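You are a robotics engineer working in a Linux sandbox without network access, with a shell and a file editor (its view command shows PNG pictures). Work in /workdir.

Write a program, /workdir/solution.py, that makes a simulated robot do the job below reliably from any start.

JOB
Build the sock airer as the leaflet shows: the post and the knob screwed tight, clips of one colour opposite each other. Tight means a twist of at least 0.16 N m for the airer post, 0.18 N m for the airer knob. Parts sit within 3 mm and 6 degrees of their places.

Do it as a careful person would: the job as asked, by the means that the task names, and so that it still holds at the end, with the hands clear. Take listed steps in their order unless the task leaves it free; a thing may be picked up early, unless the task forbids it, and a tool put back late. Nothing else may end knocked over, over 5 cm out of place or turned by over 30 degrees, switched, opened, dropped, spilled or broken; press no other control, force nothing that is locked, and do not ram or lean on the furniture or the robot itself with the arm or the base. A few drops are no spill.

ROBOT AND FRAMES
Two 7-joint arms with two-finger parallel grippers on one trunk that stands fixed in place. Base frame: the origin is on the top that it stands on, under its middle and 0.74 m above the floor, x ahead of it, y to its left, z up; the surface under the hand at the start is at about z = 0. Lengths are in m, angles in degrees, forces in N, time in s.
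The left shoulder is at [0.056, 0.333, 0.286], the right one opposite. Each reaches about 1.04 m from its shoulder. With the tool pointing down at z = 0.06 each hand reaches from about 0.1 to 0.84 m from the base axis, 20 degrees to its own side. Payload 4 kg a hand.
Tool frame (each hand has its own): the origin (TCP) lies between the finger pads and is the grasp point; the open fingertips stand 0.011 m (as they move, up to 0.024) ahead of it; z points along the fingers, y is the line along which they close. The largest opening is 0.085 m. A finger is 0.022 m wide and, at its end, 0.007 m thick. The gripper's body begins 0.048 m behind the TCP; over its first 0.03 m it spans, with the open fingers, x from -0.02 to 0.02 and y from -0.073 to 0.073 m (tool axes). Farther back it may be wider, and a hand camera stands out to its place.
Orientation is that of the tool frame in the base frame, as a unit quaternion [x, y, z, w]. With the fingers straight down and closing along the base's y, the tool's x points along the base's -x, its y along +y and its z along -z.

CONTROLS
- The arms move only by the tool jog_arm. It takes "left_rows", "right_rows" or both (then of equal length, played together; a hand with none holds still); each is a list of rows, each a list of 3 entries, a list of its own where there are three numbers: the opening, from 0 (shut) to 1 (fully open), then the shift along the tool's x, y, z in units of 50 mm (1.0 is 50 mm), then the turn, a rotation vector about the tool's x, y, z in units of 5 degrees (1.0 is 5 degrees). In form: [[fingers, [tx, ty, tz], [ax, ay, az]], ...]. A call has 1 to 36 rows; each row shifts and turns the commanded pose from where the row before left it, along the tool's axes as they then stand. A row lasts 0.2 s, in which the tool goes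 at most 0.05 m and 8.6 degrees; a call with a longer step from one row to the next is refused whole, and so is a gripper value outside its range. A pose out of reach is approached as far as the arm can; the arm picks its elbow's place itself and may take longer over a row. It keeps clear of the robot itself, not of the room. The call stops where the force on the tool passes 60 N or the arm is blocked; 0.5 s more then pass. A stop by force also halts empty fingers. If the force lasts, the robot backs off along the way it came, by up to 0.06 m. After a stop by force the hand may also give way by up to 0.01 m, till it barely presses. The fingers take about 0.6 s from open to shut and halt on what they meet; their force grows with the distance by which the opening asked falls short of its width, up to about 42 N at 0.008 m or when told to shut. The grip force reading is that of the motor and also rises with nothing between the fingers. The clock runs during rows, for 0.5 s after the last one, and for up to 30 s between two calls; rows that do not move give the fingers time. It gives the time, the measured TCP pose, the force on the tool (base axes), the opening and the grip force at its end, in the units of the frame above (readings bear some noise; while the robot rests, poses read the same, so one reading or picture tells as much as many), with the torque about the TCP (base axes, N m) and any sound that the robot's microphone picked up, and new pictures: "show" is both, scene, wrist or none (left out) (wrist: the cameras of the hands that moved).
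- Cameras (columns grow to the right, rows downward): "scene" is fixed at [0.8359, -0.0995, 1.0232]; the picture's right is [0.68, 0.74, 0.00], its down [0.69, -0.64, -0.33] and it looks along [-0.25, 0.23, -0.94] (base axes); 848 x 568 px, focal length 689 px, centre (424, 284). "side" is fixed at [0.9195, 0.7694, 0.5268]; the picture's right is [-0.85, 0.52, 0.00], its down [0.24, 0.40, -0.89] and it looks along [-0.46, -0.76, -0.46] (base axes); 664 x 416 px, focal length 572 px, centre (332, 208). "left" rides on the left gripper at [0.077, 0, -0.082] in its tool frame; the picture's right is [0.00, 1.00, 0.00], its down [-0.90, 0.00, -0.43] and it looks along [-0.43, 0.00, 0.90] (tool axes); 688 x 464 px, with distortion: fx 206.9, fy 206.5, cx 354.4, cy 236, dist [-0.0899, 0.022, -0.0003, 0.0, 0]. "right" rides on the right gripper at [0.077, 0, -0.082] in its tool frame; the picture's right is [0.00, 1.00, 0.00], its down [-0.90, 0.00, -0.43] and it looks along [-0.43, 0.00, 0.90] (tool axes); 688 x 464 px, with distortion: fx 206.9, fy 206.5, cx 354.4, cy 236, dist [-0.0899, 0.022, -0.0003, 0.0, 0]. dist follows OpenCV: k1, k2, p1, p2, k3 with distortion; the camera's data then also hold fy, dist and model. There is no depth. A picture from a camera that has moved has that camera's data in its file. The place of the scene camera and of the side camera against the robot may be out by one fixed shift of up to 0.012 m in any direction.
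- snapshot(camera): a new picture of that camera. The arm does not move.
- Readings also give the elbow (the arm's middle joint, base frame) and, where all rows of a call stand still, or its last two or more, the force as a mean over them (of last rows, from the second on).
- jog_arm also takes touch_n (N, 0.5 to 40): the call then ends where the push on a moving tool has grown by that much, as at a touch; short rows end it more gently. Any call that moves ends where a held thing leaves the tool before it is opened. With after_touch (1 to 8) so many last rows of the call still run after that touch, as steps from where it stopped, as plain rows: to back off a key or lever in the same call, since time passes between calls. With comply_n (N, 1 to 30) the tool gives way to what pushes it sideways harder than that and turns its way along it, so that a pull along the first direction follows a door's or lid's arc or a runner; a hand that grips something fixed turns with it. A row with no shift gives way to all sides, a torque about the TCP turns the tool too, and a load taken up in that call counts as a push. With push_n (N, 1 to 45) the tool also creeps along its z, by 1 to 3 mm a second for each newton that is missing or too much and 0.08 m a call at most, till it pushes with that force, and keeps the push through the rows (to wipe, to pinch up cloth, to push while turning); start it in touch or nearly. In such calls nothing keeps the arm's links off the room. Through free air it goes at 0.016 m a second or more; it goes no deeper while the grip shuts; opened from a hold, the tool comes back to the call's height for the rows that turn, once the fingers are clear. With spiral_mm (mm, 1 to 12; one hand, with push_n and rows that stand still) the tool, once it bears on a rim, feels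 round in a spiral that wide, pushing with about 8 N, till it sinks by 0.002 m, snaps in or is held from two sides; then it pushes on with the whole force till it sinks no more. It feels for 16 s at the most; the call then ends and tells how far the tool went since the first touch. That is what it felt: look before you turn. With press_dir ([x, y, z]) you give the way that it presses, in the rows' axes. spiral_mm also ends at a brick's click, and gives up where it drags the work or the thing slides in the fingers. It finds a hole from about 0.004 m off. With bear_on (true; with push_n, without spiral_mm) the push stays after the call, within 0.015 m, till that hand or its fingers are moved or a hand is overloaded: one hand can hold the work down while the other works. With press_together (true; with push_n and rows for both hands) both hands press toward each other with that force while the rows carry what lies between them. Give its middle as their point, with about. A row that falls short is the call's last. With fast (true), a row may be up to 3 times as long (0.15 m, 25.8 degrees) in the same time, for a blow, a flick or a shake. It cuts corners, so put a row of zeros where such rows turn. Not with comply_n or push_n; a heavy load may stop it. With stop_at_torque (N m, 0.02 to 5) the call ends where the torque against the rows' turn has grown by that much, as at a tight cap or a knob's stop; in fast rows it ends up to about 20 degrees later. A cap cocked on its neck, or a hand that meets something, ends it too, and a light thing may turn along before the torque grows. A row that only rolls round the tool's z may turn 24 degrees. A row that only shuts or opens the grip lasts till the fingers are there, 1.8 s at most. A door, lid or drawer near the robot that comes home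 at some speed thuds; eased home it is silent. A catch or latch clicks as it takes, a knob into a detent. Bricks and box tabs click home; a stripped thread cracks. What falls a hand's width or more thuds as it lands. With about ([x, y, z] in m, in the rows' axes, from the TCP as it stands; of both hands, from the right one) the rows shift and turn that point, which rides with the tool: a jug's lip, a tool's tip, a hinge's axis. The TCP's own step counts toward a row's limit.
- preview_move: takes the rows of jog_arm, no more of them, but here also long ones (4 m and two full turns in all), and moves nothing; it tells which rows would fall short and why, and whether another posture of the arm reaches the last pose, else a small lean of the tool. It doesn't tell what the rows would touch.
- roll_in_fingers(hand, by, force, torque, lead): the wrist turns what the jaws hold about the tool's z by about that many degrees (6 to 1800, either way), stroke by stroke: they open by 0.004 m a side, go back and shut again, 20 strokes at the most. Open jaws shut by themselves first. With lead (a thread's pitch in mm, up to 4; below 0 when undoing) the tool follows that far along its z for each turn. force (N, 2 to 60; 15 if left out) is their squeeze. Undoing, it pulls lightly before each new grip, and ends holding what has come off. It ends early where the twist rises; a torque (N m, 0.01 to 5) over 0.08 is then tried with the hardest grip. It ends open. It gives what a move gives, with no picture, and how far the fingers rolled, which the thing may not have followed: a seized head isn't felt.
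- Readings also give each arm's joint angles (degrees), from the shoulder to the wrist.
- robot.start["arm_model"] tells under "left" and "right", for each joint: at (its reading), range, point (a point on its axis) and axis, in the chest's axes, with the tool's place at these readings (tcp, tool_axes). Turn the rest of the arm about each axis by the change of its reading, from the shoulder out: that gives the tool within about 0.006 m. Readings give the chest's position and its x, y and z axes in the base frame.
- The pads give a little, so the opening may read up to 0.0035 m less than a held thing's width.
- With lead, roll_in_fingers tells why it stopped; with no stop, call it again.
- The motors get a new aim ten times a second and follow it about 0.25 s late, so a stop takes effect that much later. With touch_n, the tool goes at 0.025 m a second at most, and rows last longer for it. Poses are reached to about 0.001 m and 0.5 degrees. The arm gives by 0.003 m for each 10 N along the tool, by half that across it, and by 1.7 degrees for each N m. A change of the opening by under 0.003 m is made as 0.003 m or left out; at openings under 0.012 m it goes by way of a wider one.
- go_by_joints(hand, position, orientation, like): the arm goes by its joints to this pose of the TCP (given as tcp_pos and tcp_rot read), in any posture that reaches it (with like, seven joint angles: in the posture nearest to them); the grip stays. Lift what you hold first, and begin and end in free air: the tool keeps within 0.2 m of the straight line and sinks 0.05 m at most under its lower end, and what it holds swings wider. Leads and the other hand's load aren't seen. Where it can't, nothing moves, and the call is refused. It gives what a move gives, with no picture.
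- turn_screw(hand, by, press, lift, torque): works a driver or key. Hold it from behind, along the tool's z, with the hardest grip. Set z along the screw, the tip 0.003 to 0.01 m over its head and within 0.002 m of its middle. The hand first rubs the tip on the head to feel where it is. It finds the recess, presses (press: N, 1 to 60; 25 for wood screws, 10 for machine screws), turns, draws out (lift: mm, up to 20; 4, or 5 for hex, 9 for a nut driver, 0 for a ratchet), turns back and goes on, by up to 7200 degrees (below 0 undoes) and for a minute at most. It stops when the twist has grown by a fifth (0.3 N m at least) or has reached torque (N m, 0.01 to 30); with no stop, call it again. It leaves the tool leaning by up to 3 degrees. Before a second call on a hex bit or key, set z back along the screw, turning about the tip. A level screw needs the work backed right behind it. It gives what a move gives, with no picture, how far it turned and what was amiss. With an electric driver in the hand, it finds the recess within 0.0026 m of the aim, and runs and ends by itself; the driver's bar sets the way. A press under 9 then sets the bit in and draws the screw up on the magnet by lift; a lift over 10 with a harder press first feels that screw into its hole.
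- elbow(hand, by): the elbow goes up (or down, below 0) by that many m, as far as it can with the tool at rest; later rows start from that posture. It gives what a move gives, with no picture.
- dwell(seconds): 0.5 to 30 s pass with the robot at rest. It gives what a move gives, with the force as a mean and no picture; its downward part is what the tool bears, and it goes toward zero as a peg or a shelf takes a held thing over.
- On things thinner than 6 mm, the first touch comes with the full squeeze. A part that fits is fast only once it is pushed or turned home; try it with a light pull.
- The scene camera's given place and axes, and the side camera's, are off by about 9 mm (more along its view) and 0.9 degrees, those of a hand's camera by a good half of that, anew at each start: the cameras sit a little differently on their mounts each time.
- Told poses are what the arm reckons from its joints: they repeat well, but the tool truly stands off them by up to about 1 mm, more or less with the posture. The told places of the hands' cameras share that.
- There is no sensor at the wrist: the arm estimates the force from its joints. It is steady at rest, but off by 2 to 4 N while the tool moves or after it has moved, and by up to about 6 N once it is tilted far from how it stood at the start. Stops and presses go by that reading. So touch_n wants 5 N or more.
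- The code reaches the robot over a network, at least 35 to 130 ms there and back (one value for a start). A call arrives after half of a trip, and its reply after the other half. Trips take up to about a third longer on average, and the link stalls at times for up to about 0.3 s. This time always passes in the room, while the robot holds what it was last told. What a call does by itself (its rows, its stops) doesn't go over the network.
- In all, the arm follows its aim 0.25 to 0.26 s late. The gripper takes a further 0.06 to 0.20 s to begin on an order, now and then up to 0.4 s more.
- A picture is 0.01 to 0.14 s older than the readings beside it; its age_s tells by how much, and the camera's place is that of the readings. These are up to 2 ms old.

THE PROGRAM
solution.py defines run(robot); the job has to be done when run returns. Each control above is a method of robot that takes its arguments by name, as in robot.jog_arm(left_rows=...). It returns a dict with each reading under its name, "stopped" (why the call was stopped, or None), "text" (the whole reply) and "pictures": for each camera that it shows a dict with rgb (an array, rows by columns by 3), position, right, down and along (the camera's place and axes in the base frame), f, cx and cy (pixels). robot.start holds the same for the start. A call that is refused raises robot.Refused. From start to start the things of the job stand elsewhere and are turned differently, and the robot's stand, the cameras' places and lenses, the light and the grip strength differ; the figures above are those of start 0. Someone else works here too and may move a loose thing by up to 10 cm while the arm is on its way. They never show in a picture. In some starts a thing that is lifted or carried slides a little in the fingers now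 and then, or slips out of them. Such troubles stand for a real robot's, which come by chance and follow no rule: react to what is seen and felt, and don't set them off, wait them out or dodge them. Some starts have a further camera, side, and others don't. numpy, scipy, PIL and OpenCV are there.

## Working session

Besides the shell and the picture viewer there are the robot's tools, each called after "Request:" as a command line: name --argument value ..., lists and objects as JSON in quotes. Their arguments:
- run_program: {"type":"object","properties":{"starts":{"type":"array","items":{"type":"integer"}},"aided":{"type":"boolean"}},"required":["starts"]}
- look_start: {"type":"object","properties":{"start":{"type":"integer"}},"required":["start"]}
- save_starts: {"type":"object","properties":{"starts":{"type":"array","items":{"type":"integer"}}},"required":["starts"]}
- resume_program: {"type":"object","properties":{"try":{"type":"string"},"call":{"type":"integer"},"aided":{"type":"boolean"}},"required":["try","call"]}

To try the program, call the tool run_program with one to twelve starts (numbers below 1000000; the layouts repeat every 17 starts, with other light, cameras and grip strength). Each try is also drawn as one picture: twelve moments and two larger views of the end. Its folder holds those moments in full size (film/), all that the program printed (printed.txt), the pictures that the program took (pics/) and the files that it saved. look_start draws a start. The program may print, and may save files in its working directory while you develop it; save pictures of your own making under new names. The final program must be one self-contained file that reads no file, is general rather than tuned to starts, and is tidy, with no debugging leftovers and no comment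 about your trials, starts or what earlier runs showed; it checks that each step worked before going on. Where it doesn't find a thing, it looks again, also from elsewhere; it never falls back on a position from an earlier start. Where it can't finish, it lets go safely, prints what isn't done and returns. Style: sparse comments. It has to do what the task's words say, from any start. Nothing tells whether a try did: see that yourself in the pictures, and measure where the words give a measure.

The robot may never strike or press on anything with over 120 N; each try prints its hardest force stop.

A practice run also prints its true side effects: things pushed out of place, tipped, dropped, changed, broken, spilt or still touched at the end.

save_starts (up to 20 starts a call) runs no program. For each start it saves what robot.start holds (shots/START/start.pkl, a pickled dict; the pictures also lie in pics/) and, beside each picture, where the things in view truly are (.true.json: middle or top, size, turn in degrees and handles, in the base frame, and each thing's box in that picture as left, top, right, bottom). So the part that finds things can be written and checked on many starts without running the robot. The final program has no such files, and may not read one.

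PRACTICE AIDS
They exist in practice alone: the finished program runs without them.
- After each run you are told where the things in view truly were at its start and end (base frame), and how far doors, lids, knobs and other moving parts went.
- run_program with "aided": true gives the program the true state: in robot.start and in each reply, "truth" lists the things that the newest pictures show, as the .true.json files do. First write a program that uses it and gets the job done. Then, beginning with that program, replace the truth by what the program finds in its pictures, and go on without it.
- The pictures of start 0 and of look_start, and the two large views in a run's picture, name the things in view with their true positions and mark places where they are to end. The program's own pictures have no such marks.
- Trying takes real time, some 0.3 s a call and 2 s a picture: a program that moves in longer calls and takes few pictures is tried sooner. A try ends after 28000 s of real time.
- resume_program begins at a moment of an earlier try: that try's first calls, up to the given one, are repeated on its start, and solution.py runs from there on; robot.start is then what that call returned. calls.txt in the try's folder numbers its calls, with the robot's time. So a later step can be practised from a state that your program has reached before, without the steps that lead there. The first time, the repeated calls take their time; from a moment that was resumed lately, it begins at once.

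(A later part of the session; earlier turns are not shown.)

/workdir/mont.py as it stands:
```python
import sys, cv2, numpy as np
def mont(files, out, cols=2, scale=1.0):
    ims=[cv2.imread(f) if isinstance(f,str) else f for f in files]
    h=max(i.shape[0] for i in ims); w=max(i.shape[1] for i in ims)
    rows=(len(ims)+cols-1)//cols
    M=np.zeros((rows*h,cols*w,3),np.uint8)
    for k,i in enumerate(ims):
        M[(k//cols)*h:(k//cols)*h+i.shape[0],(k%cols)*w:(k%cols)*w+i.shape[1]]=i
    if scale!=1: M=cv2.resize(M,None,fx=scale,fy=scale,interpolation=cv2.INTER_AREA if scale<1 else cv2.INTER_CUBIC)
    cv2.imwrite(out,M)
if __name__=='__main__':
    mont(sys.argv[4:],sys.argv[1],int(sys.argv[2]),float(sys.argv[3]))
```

View /workdir/view/a.png

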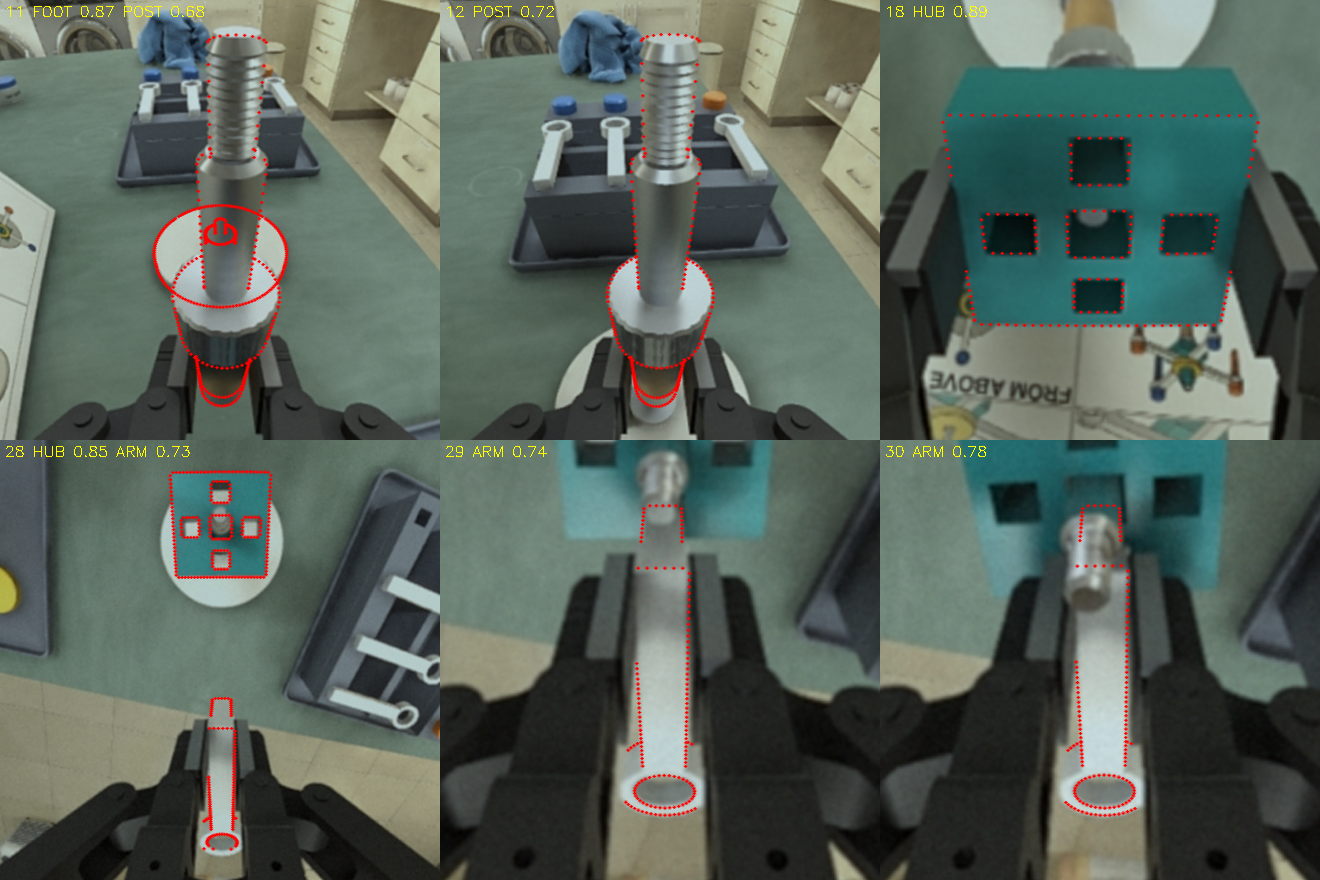

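```bash
cd /workdir && ls && wc -l src/*.py dev.py dv.py && cat src/a_core.py
```

```text
__pycache__
cal0.py
cal1.py
dev.py
devlib.py
dv.py
fix0_left.npy
fix0_right.npy
kin.py
lay.py
lg.sh
m0_right.npy
mont.py
pics
runs
shots
solution.py
src
start0
view
vis0.py
  356 src/a_core.py
   24 src/b_parts.py
  152 src/c_hand.py
  411 src/d_job.py
   78 dev.py
   54 dv.py
 1075 total
"""Builds the sock airer. Lengths are in mm, angles in degrees, poses are 4x4 matrices."""
import itertools

import cv2
import numpy as np
from scipy.spatial.transform import Rotation

inv = np.linalg.inv
norm = np.linalg.norm


class Trouble(Exception):
    """A step did not work out."""


# ---------------------------------------------------------------- geometry

def frame(at, axes=np.eye(3)):
    pose = np.eye(4)
    pose[:3, :3], pose[:3, 3] = axes, at
    return pose


def shift(x=0.0, y=0.0, z=0.0):
    return frame((x, y, z))


def twist(six):
    return frame(six[:3], Rotation.from_rotvec(np.radians(six[3:])).as_matrix())


def untwist(pose):
    return np.r_[pose[:3, 3], np.degrees(Rotation.from_matrix(pose[:3, :3]).as_rotvec())]


def yaw(angle):
    return twist([0, 0, 0, 0, 0, angle])


def pitch(angle):
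    return twist([0, 0, 0, 0, angle, 0])


def carry(pose, points):
    return np.asarray(points) @ pose[:3, :3].T + pose[:3, 3]


def bearing(vector):
    return np.degrees(np.arctan2(vector[1], vector[0]))


def wrap(angle, period=360):
    return (angle + period / 2) % period - period / 2


def tilt(pose):
    return np.degrees(np.arccos(np.clip(pose[2, 2], -1, 1)))


def pointing(at, heading, lean=0.0):
    """Tool pose with the fingers down; the camera trails the heading and a lean raises it."""
    return frame(at) @ yaw(heading) @ pitch(180 + lean)


# ---------------------------------------------------------------- shapes

class Shape:
    """The edges and the bulk of a thing, in its own frame."""

    def __init__(self):
        self.fixed, self.lathes, self.boxes = [np.zeros((0, 6))], [], []

    def line(self, start, end, step=2.0):
        start, run = np.array(start, float), np.subtract(end, start)
        count = max(2, int(norm(run) / step))
        along = np.linspace(1.5, norm(run) - 1.5, count)[:, None] / norm(run)
        self.fixed.append(np.c_[start + along * run, np.tile(run / norm(run), (count, 1))])
        return self

    def loop(self, corners):
        for start, end in zip(corners, corners[1:] + corners[:1]):
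            self.line(start, end)
        return self

    def square(self, x, y, z, half):
        return self.loop([(x + a * half, y + b * half, z) for a, b in ((1, 1), (-1, 1), (-1, -1), (1, -1))])

    @staticmethod
    def circle(radius, z, x=0.0):
        turn = np.linspace(0, 2 * np.pi, int(np.clip(4 * radius, 20, 140)), endpoint=False)
        c, s = np.cos(turn), np.sin(turn)
        return np.c_[x + radius * c, radius * s, z + 0 * c, -s, c, 0 * c]

    def ring(self, radius, z, x=0.0):
        self.fixed.append(self.circle(radius, z, x))
        return self

    def lathe(self, *profile, x=0.0):
        """A round body, given as (radius, z) from the bottom up; its outline counts as edges."""
        self.lathes.append((np.array(profile, float), x))
        return self

    def box(self, low, high):
        self.boxes.append((np.array(low, float), np.array(high, float)))
        return self

    def outline(self, eye):
        for profile, x in self.lathes:
            off = eye[:2] - (x, 0)
            closed = np.r_[[(0, profile[0, 1])], profile, [(0, profile[-1, 1])]]
            steps = np.diff(closed, axis=0)
            for (radius, z), before, after in zip(profile, steps, steps[1:]):
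                rim = self.circle(radius, z, x)
                outward = np.c_[rim[:, 4], -rim[:, 3]] @ off - radius
                facing = [dz * outward - dr * (eye[2] - z) > 0 for dr, dz in (before, after)]
                yield rim[facing[0] != facing[1]]
                if after[1] > 3.5:
                    slope = after[0] / after[1]
                    rise = np.arange(1.5, after[1] - 1, 2.0)
                    r = radius + slope * rise
                    cosine = (r + slope * (eye[2] - z - rise)) / max(norm(off), 1e-6)
                    r, rise, cosine = (v[np.abs(cosine) < 0.98] for v in (r, rise, cosine))
                    for side in (-1, 1):
                        turn = np.arctan2(off[1], off[0]) + side * np.arccos(cosine)
                        c, s = np.cos(turn), np.sin(turn)
                        yield np.c_[x + r * c, r * s, z + rise, slope * c, slope * s, 1 + 0 * c]

    def edges(self, eye):
        """Points and directions of the edges, as far as the eye's place decides on them."""
        rows = np.concatenate(self.fixed + list(self.outline(eye)))
        return rows[:, :3], rows[:, 3:]

    def contains(self, points, skin=0.25):
        inside = np.zeros(points.shape[:-1], bool)
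        for low, high in self.boxes:
            inside |= ((points > low + skin) & (points < high - skin)).all(-1)
        for profile, x in self.lathes:
            limit = np.minimum(*(np.interp(points[..., 2] + dz, profile[:, 1], profile[:, 0], 0, 0)
                                 for dz in (-skin, skin)))
            inside |= np.hypot(points[..., 0] - x, points[..., 1]) < limit - skin
        return inside


def finger_reach(gap):
    """How far the fingertips stand ahead of the TCP."""
    return np.sqrt(57.15 ** 2 - (gap / 2 - 5.6) ** 2) - 32.8


def gripper_shape(gap):
    shape, tip, half = Shape(), finger_reach(gap), gap / 2
    for low, high in ((half - 0.5, half + 9), (-half - 9, -half + 0.5)):
        shape.box((-12, low, -60), (12, high, tip + 0.5))
    for low, high in ((half + 6, half + 17), (-half - 17, -half - 6)):
        shape.box((-10, low, -60), (10, high, tip - 15))
    for low, high in ((half + 1, half + 40), (-half - 40, -half - 1)):
        shape.box((-20, low, -60), (20, high, tip - 42))
    return shape.box((-22, -75, -130), (22, 75, -47))


# ---------------------------------------------------------------- seeing

TABLE_COLOUR = np.array([100, 120, 108], np.float32)
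COLOURS = {  # hue, saturation and value, once the table is balanced to TABLE_COLOUR
    'teal': ((168, 0.33, 25), (196, 1, 999)),
    'yellow': ((46, 0.42, 80), (68, 1, 999)),
    'wood': ((28, 0.30, 70), (46, 0.70, 999)),
    'orange': ((12, 0.42, 70), (44, 1, 999)),
    'blue': ((203, 0.38, 80), (232, 1, 999)),
    'white': ((0, 0, 158), (360, 0.2, 999)),
    'grey': ((172, 0.06, 35), (250, 0.45, 150)),
}
AREA = np.array([(300, -640), (720, 640)])
CELL = 1.5


def camera_pose(picture):
    axes = np.array([picture['right'], picture['down'], picture['along']]).T
    return frame(1000 * np.array(picture['position']), Rotation.from_matrix(axes).as_matrix())


class View:
    """One picture of a hand camera."""

    def __init__(self, picture, bracket, gap, mount):
        self.told = camera_pose(picture)
        self.pose = self.told @ twist(mount)
        self.tool, self.gripper = self.told @ inv(bracket), gripper_shape(gap)
        self.focal = np.array([picture['f'], picture.get('fy', picture['f'])])
        self.centre = np.array([picture['cx'], picture['cy']])
        self.lens = np.array(picture.get('dist', np.zeros(5)), float)
        self.rgb = picture['rgb'].astype(np.float32)
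        top = self.plan(0)[30:220:2, ::2].reshape(-1, 3)
        green = top[(top[:, 1] > top[:, 0]) & (top[:, 1] > 1.01 * top[:, 2]) & (top[:, 1] > 45)]
        if len(green) > 200:
            self.rgb *= TABLE_COLOUR / np.median(green, axis=0)
        smooth = cv2.GaussianBlur(self.rgb, (0, 0), 0.6)
        self.dv, self.du = np.gradient(smooth, axis=(0, 1))
        uu, vv, uv = ((a * b).mean(2) for a, b in ((self.du, self.du), (self.dv, self.dv), (self.du, self.dv)))
        size = np.sqrt(uu + vv) + 1e-3
        self.grain = cv2.GaussianBlur(np.dstack([uu - vv, 2 * uv]) / (size * (size + 7))[..., None], (0, 0), 0.7)

    def pixels(self, points):
        seen = (np.asarray(points) - self.pose[:3, 3]) @ self.pose[:3, :3]
        flat = np.clip(seen[..., :2] / np.maximum(seen[..., 2:], 1.0), -9, 9)
        x, y = flat[..., 0], flat[..., 1]
        k1, k2, p1, p2, k3 = self.lens
        r = x * x + y * y
        gain = 1 + r * (k1 + r * (k2 + r * k3))
        bent = [x * gain + 2 * p1 * x * y + p2 * (r + 2 * x * x), y * gain + p1 * (r + 2 * y * y) + 2 * p2 * x * y]
        return np.stack(bent, -1) * self.focal + self.centre

    def sample(self, image, pixels):
        pixels = np.clip(pixels, -9, 9999).astype(np.float32)
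        return cv2.remap(image, pixels[..., 0], pixels[..., 1], cv2.INTER_CUBIC)

    def plan(self, z):
        """The work area at height z, as seen from above."""
        x, y = np.meshgrid(*(np.arange(low, high, CELL) for low, high in AREA.T), indexing='ij')
        return self.sample(self.rgb, self.pixels(np.dstack([x, y, z + 0 * x])))

    @staticmethod
    def coloured(rgb, colour):
        low, high = COLOURS[colour]
        return cv2.inRange(cv2.cvtColor(np.maximum(rgb, 0), cv2.COLOR_RGB2HSV), low, high)

    def blobs(self, colour, z, least, most):
        """Outlines of the patches of this colour and size (mm2) at height z, largest first."""
        mask = self.coloured(cv2.GaussianBlur(self.plan(z), (0, 0), 0.8), colour)
        mask = cv2.morphologyEx(mask, cv2.MORPH_OPEN, np.ones((2, 2), np.uint8))
        found = cv2.findContours(mask, cv2.RETR_EXTERNAL, cv2.CHAIN_APPROX_NONE)[0]
        found = [c for c in found if least < cv2.contourArea(c) * CELL ** 2 < most]
        found = [AREA[0] + CELL * c[:, 0, ::-1] for c in sorted(found, key=cv2.contourArea, reverse=True)]
        return [outline for outline in found if norm(outline.mean(0) - self.pose[:2, 3]) < 1.1 * (self.pose[2, 3] - z)]

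    def visible(self, points, things):
        eye = self.pose[:3, 3]
        ray = eye - points
        length = norm(ray, axis=1)[:, None]
        way = np.minimum(np.r_[0.7, 1.4, 2.2, 3:20:1.3, 20:300:3.0] / length, 1)
        path = points[:, None] + way[..., None] * ray[:, None]
        pixels = self.pixels(points)
        clear = ((pixels > 6) & (pixels < np.array(self.rgb.shape[1::-1]) - 7)).all(1)
        for shape, pose in [(self.gripper, self.tool), *things]:
            clear &= ~shape.contains(carry(inv(pose), path)).any(1)
        return clear

    def edges(self, shape, pose, among):
        """The visible edge points of a shape and their normals in the picture."""
        points, along = shape.edges(carry(inv(pose), self.pose[:3, 3]))
        points, along = carry(pose, points), along @ pose[:3, :3].T
        keep = self.visible(points, [(shape, pose), *among])
        points, along = points[keep], along[keep]
        normal = (self.pixels(points + 0.1 * along) - self.pixels(points))[:, ::-1] * (1, -1)
        return points, normal / (norm(normal, axis=1)[:, None] + 1e-9)

    def trace(self, points, normal, reach):
        """Where the picture's edges lie near these points, their weight, and their bright side."""
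        offsets = np.arange(-reach - 1.5, reach + 1.6, 0.25)
        base = self.pixels(points)
        slope = 0
        for aside in (-0.8, 0, 0.8):
            line = (base + aside * normal[:, ::-1] * (1, -1))[:, None] + offsets[:, None] * normal[:, None]
            slope += (self.sample(self.du, line) * normal[:, :1, None]
                      + self.sample(self.dv, line) * normal[:, 1:, None]) / 3
        size = np.sqrt((slope ** 2).mean(2))
        peaks = (size >= np.roll(size, 1, 1)) & (size >= np.roll(size, -1, 1)) & (np.abs(offsets) <= reach)
        merit = size * peaks * np.exp(-(offsets / reach) ** 2)
        best, rows = merit.argmax(1), np.arange(len(points))
        height = size[rows, best] * (merit.max(1) > 0)
        crest = np.maximum(size - 0.7 * height[:, None], 0) * (np.abs(offsets - offsets[best, None]) < 1.3) + 1e-9
        found = base + ((crest @ offsets) / crest.sum(1))[:, None] * normal
        return found, np.where(height > 2, height / (height + 6), 0), np.sign(slope[rows, best].sum(1))


def oblong(outline):
    """Middle, heading of the long side, length and width of the box round an outline."""
    middle, sides, angle = cv2.minAreaRect(outline.astype(np.float32))
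    return np.array(middle), angle + 90 * (sides[0] < sides[1]), max(sides), min(sides)


def search(shape, pose, views, span, about, among=()):
    """The pose within +-span, along and round the axes of about, whose edges the views show best."""
    seen = []
    for view in views:
        points, normal = view.edges(shape, pose, among)
        every = 1 + len(points) // 130
        points, (u, v) = points[::every], normal[::every].T
        if len(points):
            seen.append((view, carry(inv(about), points), np.c_[u * u - v * v, 2 * u * v]))
    if not seen or not np.any(span):
        return pose
    sweep = np.zeros(6)
    for (view, local, _), axis in itertools.product(seen, np.flatnonzero(span)):
        moved = view.pixels(carry(about @ twist(np.eye(6)[axis]), local)) - view.pixels(carry(about, local))
        sweep[axis] = max(sweep[axis], np.median(norm(moved, axis=1)) * span[axis])
    stride = 1.4
    while np.prod(2 * np.ceil(sweep / stride) + 1) > 20000:
        stride *= 1.1
    counts = np.ceil(sweep / stride).astype(int)
    grid = np.array(list(itertools.product(*(np.linspace(-s, s, 2 * n + 1) for s, n in zip(span, counts)))))
    turns = Rotation.from_rotvec(np.radians(grid[:, 3:])).as_matrix()
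    score = -0.02 * ((grid / np.maximum(span, 1e-9)) ** 2).sum(1)
    for view, local, weights in seen:
        for start in range(0, len(grid), 2000):
            part = slice(start, start + 2000)
            moved = local @ turns[part].transpose(0, 2, 1) + grid[part, None, :3]
            grain = view.sample(view.grain, view.pixels(carry(about, moved)))
            score[part] += (grain * weights).sum((1, 2)) / sum(len(s[1]) for s in seen)
    return about @ twist(grid[score.argmax()]) @ inv(about) @ pose


def fit(shape, pose, views, sigma, span=np.zeros(6), about=None, among=(), mount=None):
    """Fits a shape's edges to the views; gives its pose and the share of the edges that are there.

    sigma is how far the pose may be off along and round the axes of about (the shape's own if left out).
    With mount, the camera's error on its mount is fitted as well, in place.
    """
    about = pose if about is None else about
    sigma, origin = np.array(sigma, float), inv(about) @ pose
    free = np.flatnonzero(sigma)
    six = untwist(inv(about) @ search(shape, pose, views, np.array(span, float), about, among) @ inv(origin))
    state = np.r_[six[free], 0, [] if mount is None else mount]
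    spread = np.r_[sigma[free], 0.3, [] if mount is None else [6, 6, 6, 1, 1, 1]]

    def unpack(state):
        six[free] = state[:len(free)]
        if mount is not None:
            mount[:] = state[-6:]
            for view in views:
                view.pose = view.told @ twist(mount)
        return about @ twist(six) @ origin

    def misses(state):
        pose = unpack(state)
        return np.concatenate([((view.pixels(carry(pose, local)) - found) * normal).sum(1) - state[len(free)] * side
                               for view, local, normal, found, side in traced])

    for reach in (3.5, 2.5, 1.5, 1.25):
        pose, traced, weights = unpack(state), [], []
        for view in views:
            points, normal = view.edges(shape, pose, among)
            if len(points):
                found, weight, side = view.trace(points, normal, reach)
                traced.append((view, carry(inv(pose), points), normal, found, side))
                weights.append(weight)
        if sum(map(len, weights)) < 12:
            return pose, 0.0
        weights, miss = np.concatenate(weights), misses(state)
        slopes = np.array([(misses(state + 0.01 * unit) - miss) / 0.01 for unit in np.eye(len(state))])
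        step = np.zeros(len(state))
        for _ in range(8):
            trust = 500 * len(traced) / len(miss) * weights ** 2 / (1 + (4 * (miss + step @ slopes) / reach) ** 2) ** 1.5
            step = -np.linalg.solve((slopes * trust) @ slopes.T + np.diag(spread ** -2),
                                    slopes @ (trust * miss) + state / spread ** 2)
        state = state + step
    return unpack(state), float(np.mean((weights > 0) & (np.abs(misses(state)) < 0.7)))
```

```bash
cd /workdir && cat src/b_parts.py src/c_hand.py
```

```text
# ---------------------------------------------------------------- the parts, z up from their bottom

FLOOR, RACK = 4, 74
STUD_TOP, BOSS, COLLAR, SPINDLE_TOP, POST_TOP = 42, 28, 118, 156, 172
SOCKET, EYE = 18, 85

FOOT_PROFILE = [(62, 0), (64, 2), (64, 11.5), (61, 14.5), (14, 16.5), (14, BOSS)]
POST_PROFILE = [(10.5, 0), (11, 0.5), (11, 68.2), (14.8, 68.2), (14.8, 88.5), (13.5, 90), (6, 90), (6, 126.7),
                (4.7, 128), (3.7, 128), (3.7, 144)]
FOOT = Shape().lathe(*FOOT_PROFILE, (4.7, BOSS), (4.7, STUD_TOP)).ring(14, BOSS)
POST = Shape().lathe(*POST_PROFILE).ring(11, 18)
STAND = Shape().lathe(*FOOT_PROFILE, *((r, z + BOSS) for r, z in POST_PROFILE))
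HUB = Shape().box((-28, -28, 0), (28, 28, 20)).square(0, 0, 20, 28).square(0, 0, 20, 6.3)
for corner in ((1, 0), (0, 1), (-1, 0), (0, -1)):
    HUB.square(SOCKET * corner[0], SOCKET * corner[1], 20, 5.3)
DISC = Shape().lathe((26.8, 0), (26.8, 8.8), (26, 10)).ring(6.25, 10)
KNOB = Shape().lathe((14.8, 0), (14.9, 18.7), (13.1, 21)).ring(13.1, 21)
CLIP = Shape().lathe((13, 66), (13, 76), (11.5, 78)).ring(11.5, 78)
ARM = Shape().box((-6, -6.5, 18), (74, 6.5, 28)).box((-5, -5, 0), (5, 5, 18)).lathe((14, 18), (14, 28), x=EYE)
ARM.ring(9.5, 28, EYE).line((-6, -6.5, 28), (-6, 6.5, 28)).line((-5, -5, 0), (-5, 5, 0))
for side in (-1, 1):
    ARM.line((-6, 6.5 * side, 28), (72, 6.5 * side, 28)).line((-5, 5 * side, 0), (-5, 5 * side, 18))


# ---------------------------------------------------------------- moving

CLEAR = 235  # TCP height at which empty fingers pass over everything
FULL_GAP = 85


def heading_of(tool):
    return bearing(tool[:2, 1]) - 90


class Hand:
    def __init__(self, robot, side):
        self.robot, self.side = robot, side
        self.mount, self.opening = np.zeros(6), 1.0
        self.read(robot.start)
        self.aim = self.pose
        self.bracket = inv(self.pose) @ camera_pose(robot.start['pictures'][side])
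        model = robot.start['arm_model'][side]
        self.shoulder = 1000 * np.add(model['point'][1], robot.start['chest position'])
        self.roll_sign = -np.sign(np.dot(model['axis'][6], model['tool_axes'][2]))
        self.first_joints = self.joints

    def read(self, reply):
        def get(name):
            return np.array(reply[f'{self.side}_{name}'], float)

        self.pose = frame(1000 * get('tcp_pos'), Rotation.from_quat(get('tcp_rot')).as_matrix())
        self.gap, self.joints = 1000 * get('width'), get('joint angles')
        self.force, self.torque, self.stopped = get('force'), get('torque'), reply['stopped']

    def call(self, control, **arguments):
        """Runs a control after which the commanded pose is only known from the readings."""
        try:
            reply = getattr(self.robot, control)(**arguments)
        except self.robot.Refused as refusal:
            raise Trouble(f'{control} was refused: {refusal}') from refusal
        self.read(reply)
        self.aim = self.pose
        return reply

    def play(self, poses, **options):
        """Goes through the poses, one a row. True if nothing stopped the hand."""
        for start in range(0, len(poses), 36):
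            rows, aim = [], self.aim
            for pose in poses[start:start + 36]:
                step = untwist(inv(aim) @ pose)
                rows.append([self.opening, (step[:3] / 50).tolist(), (step[3:] / 5).tolist()])
                aim = pose
            self.call('jog_arm', **{f'{self.side}_rows': rows}, **options)
            if self.stopped:
                return False
            lag = untwist(inv(aim) @ self.pose)
            if norm(lag[:3]) < 3 and norm(lag[3:]) < 1.5:
                self.aim = aim
        return True

    def outward(self, point):
        return bearing(np.subtract(point[:2], self.shoulder[:2]))

    def wrist_roll(self, tool):
        """About where the last joint stands at this pose."""
        return wrap(180 + self.roll_sign * (heading_of(tool) - self.outward(tool[:3, 3])))

    def reaches(self, goal):
        return norm(carry(goal, (0, 0, -310)) - self.shoulder) < 712

    def path(self, start, goal, stride=45.0):
        turn = wrap(heading_of(goal) - heading_of(start))
        roll = self.joints[6] + wrap(self.wrist_roll(goal) - self.wrist_roll(start))
        if abs(roll) > 185 and abs(turn) > 12:
            turn -= 360 * self.roll_sign * np.sign(roll)
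        rest = untwist(inv(yaw(turn) @ start) @ goal)[3:]
        run = goal[:3, 3] - start[:3, 3]
        count = int(max(1, np.ceil(norm(run) / stride), np.ceil((abs(turn) + norm(rest)) / 8.3)))
        return [frame(start[:3, 3] + part * run, (yaw(part * turn) @ start @ twist([0, 0, 0, *part * rest]))[:3, :3])
                for part in np.arange(1, count + 1) / count]

    def is_at(self, goal, slack=2.0):
        off = untwist(inv(goal) @ self.pose)
        return norm(off[:3]) < slack and norm(off[3:]) < 0.75 * slack

    def move(self, goal, stride=45.0):
        """A straight move through free air."""
        for _ in range(3):
            if not self.play(self.path(self.aim, goal, stride) + [goal]):
                raise Trouble(f'the {self.side} hand was stopped: {self.stopped}')
            if self.is_at(goal):
                return
        raise Trouble(f'the {self.side} hand does not get where it should')

    def raised(self, pose, height):
        return shift(z=max(0, height - pose[2, 3])) @ pose

    def rise(self, height, stride=45.0):
        if self.pose[2, 3] < height - 2:
            self.move(self.raised(self.aim, height), stride)

    def travel(self, goal, height=CLEAR):
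        """Up to a safe height, across, and down to the goal."""
        self.rise(height)
        above = self.raised(goal, max(height, self.aim[2, 3]))
        if not self.play(self.path(self.aim, above) + [above]):
            raise Trouble(f'the {self.side} hand was stopped: {self.stopped}')
        if not self.is_at(above, 12) or abs(self.joints[6]) > 171 or (self.joints[5] < 0 and tilt(above) > 170):
            self.untangle(above)
        if not self.is_at(goal):
            self.move(goal)

    def untangle(self, goal):
        like = self.first_joints.copy()
        like[6] = wrap(self.wrist_roll(goal) - like[4])
        self.call('go_by_joints', hand=self.side, position=(goal[:3, 3] / 1000).tolist(),
                  orientation=Rotation.from_matrix(goal[:3, :3]).as_quat().tolist(), like=like.tolist())

    def feel(self, goal, stride, push=6):
        """Moves gently toward the goal. True if it got there without touching anything."""
        return self.play(self.path(self.aim, goal, stride), touch_n=push)

    def set_gap(self, gap):
        self.opening = float(np.clip(gap / FULL_GAP, 0, 1))
        self.play([self.aim] * 2)

    def snap(self):
        self.call('dwell', seconds=0.6)
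        return View(self.robot.snapshot(camera=self.side)['pictures'][self.side], self.bracket, self.gap, self.mount)

    def over(self, point, distance, heading, lead=0.12):
        """The upright tool pose that puts the camera this far above a point."""
        tool = pointing(point, heading) @ shift(-77 + lead * distance, 0, 82 - distance)
        inward = np.r_[(self.shoulder - tool[:3, 3])[:2], 0]
        while not self.reaches(tool) and norm((tool[:3, 3] - self.shoulder)[:2]) > 300:
            tool = frame(5 * inward / norm(inward)) @ tool
        return tool

    def easy_heading(self, point, headings=range(0, 360, 15)):
        """Of these headings, the nearest one that leaves the wrist room to turn."""
        def effort(heading):
            roll = self.wrist_roll(pointing(point, heading))
            return abs(roll - self.wrist_roll(self.pose)) + 9 * max(0, abs(roll) - 105)

        return min(headings, key=effort)

    def look(self, point, distance, heading=None, height=CLEAR, lead=0.12):
        heading = self.easy_heading(point) if heading is None else heading
        self.travel(self.over(point, distance, heading, lead), height)
        return self.snap()

    def park(self):
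        place = (450, np.sign(self.shoulder[1]) * 490, 280)
        self.travel(pointing(place, self.easy_heading(place)), 280)
```

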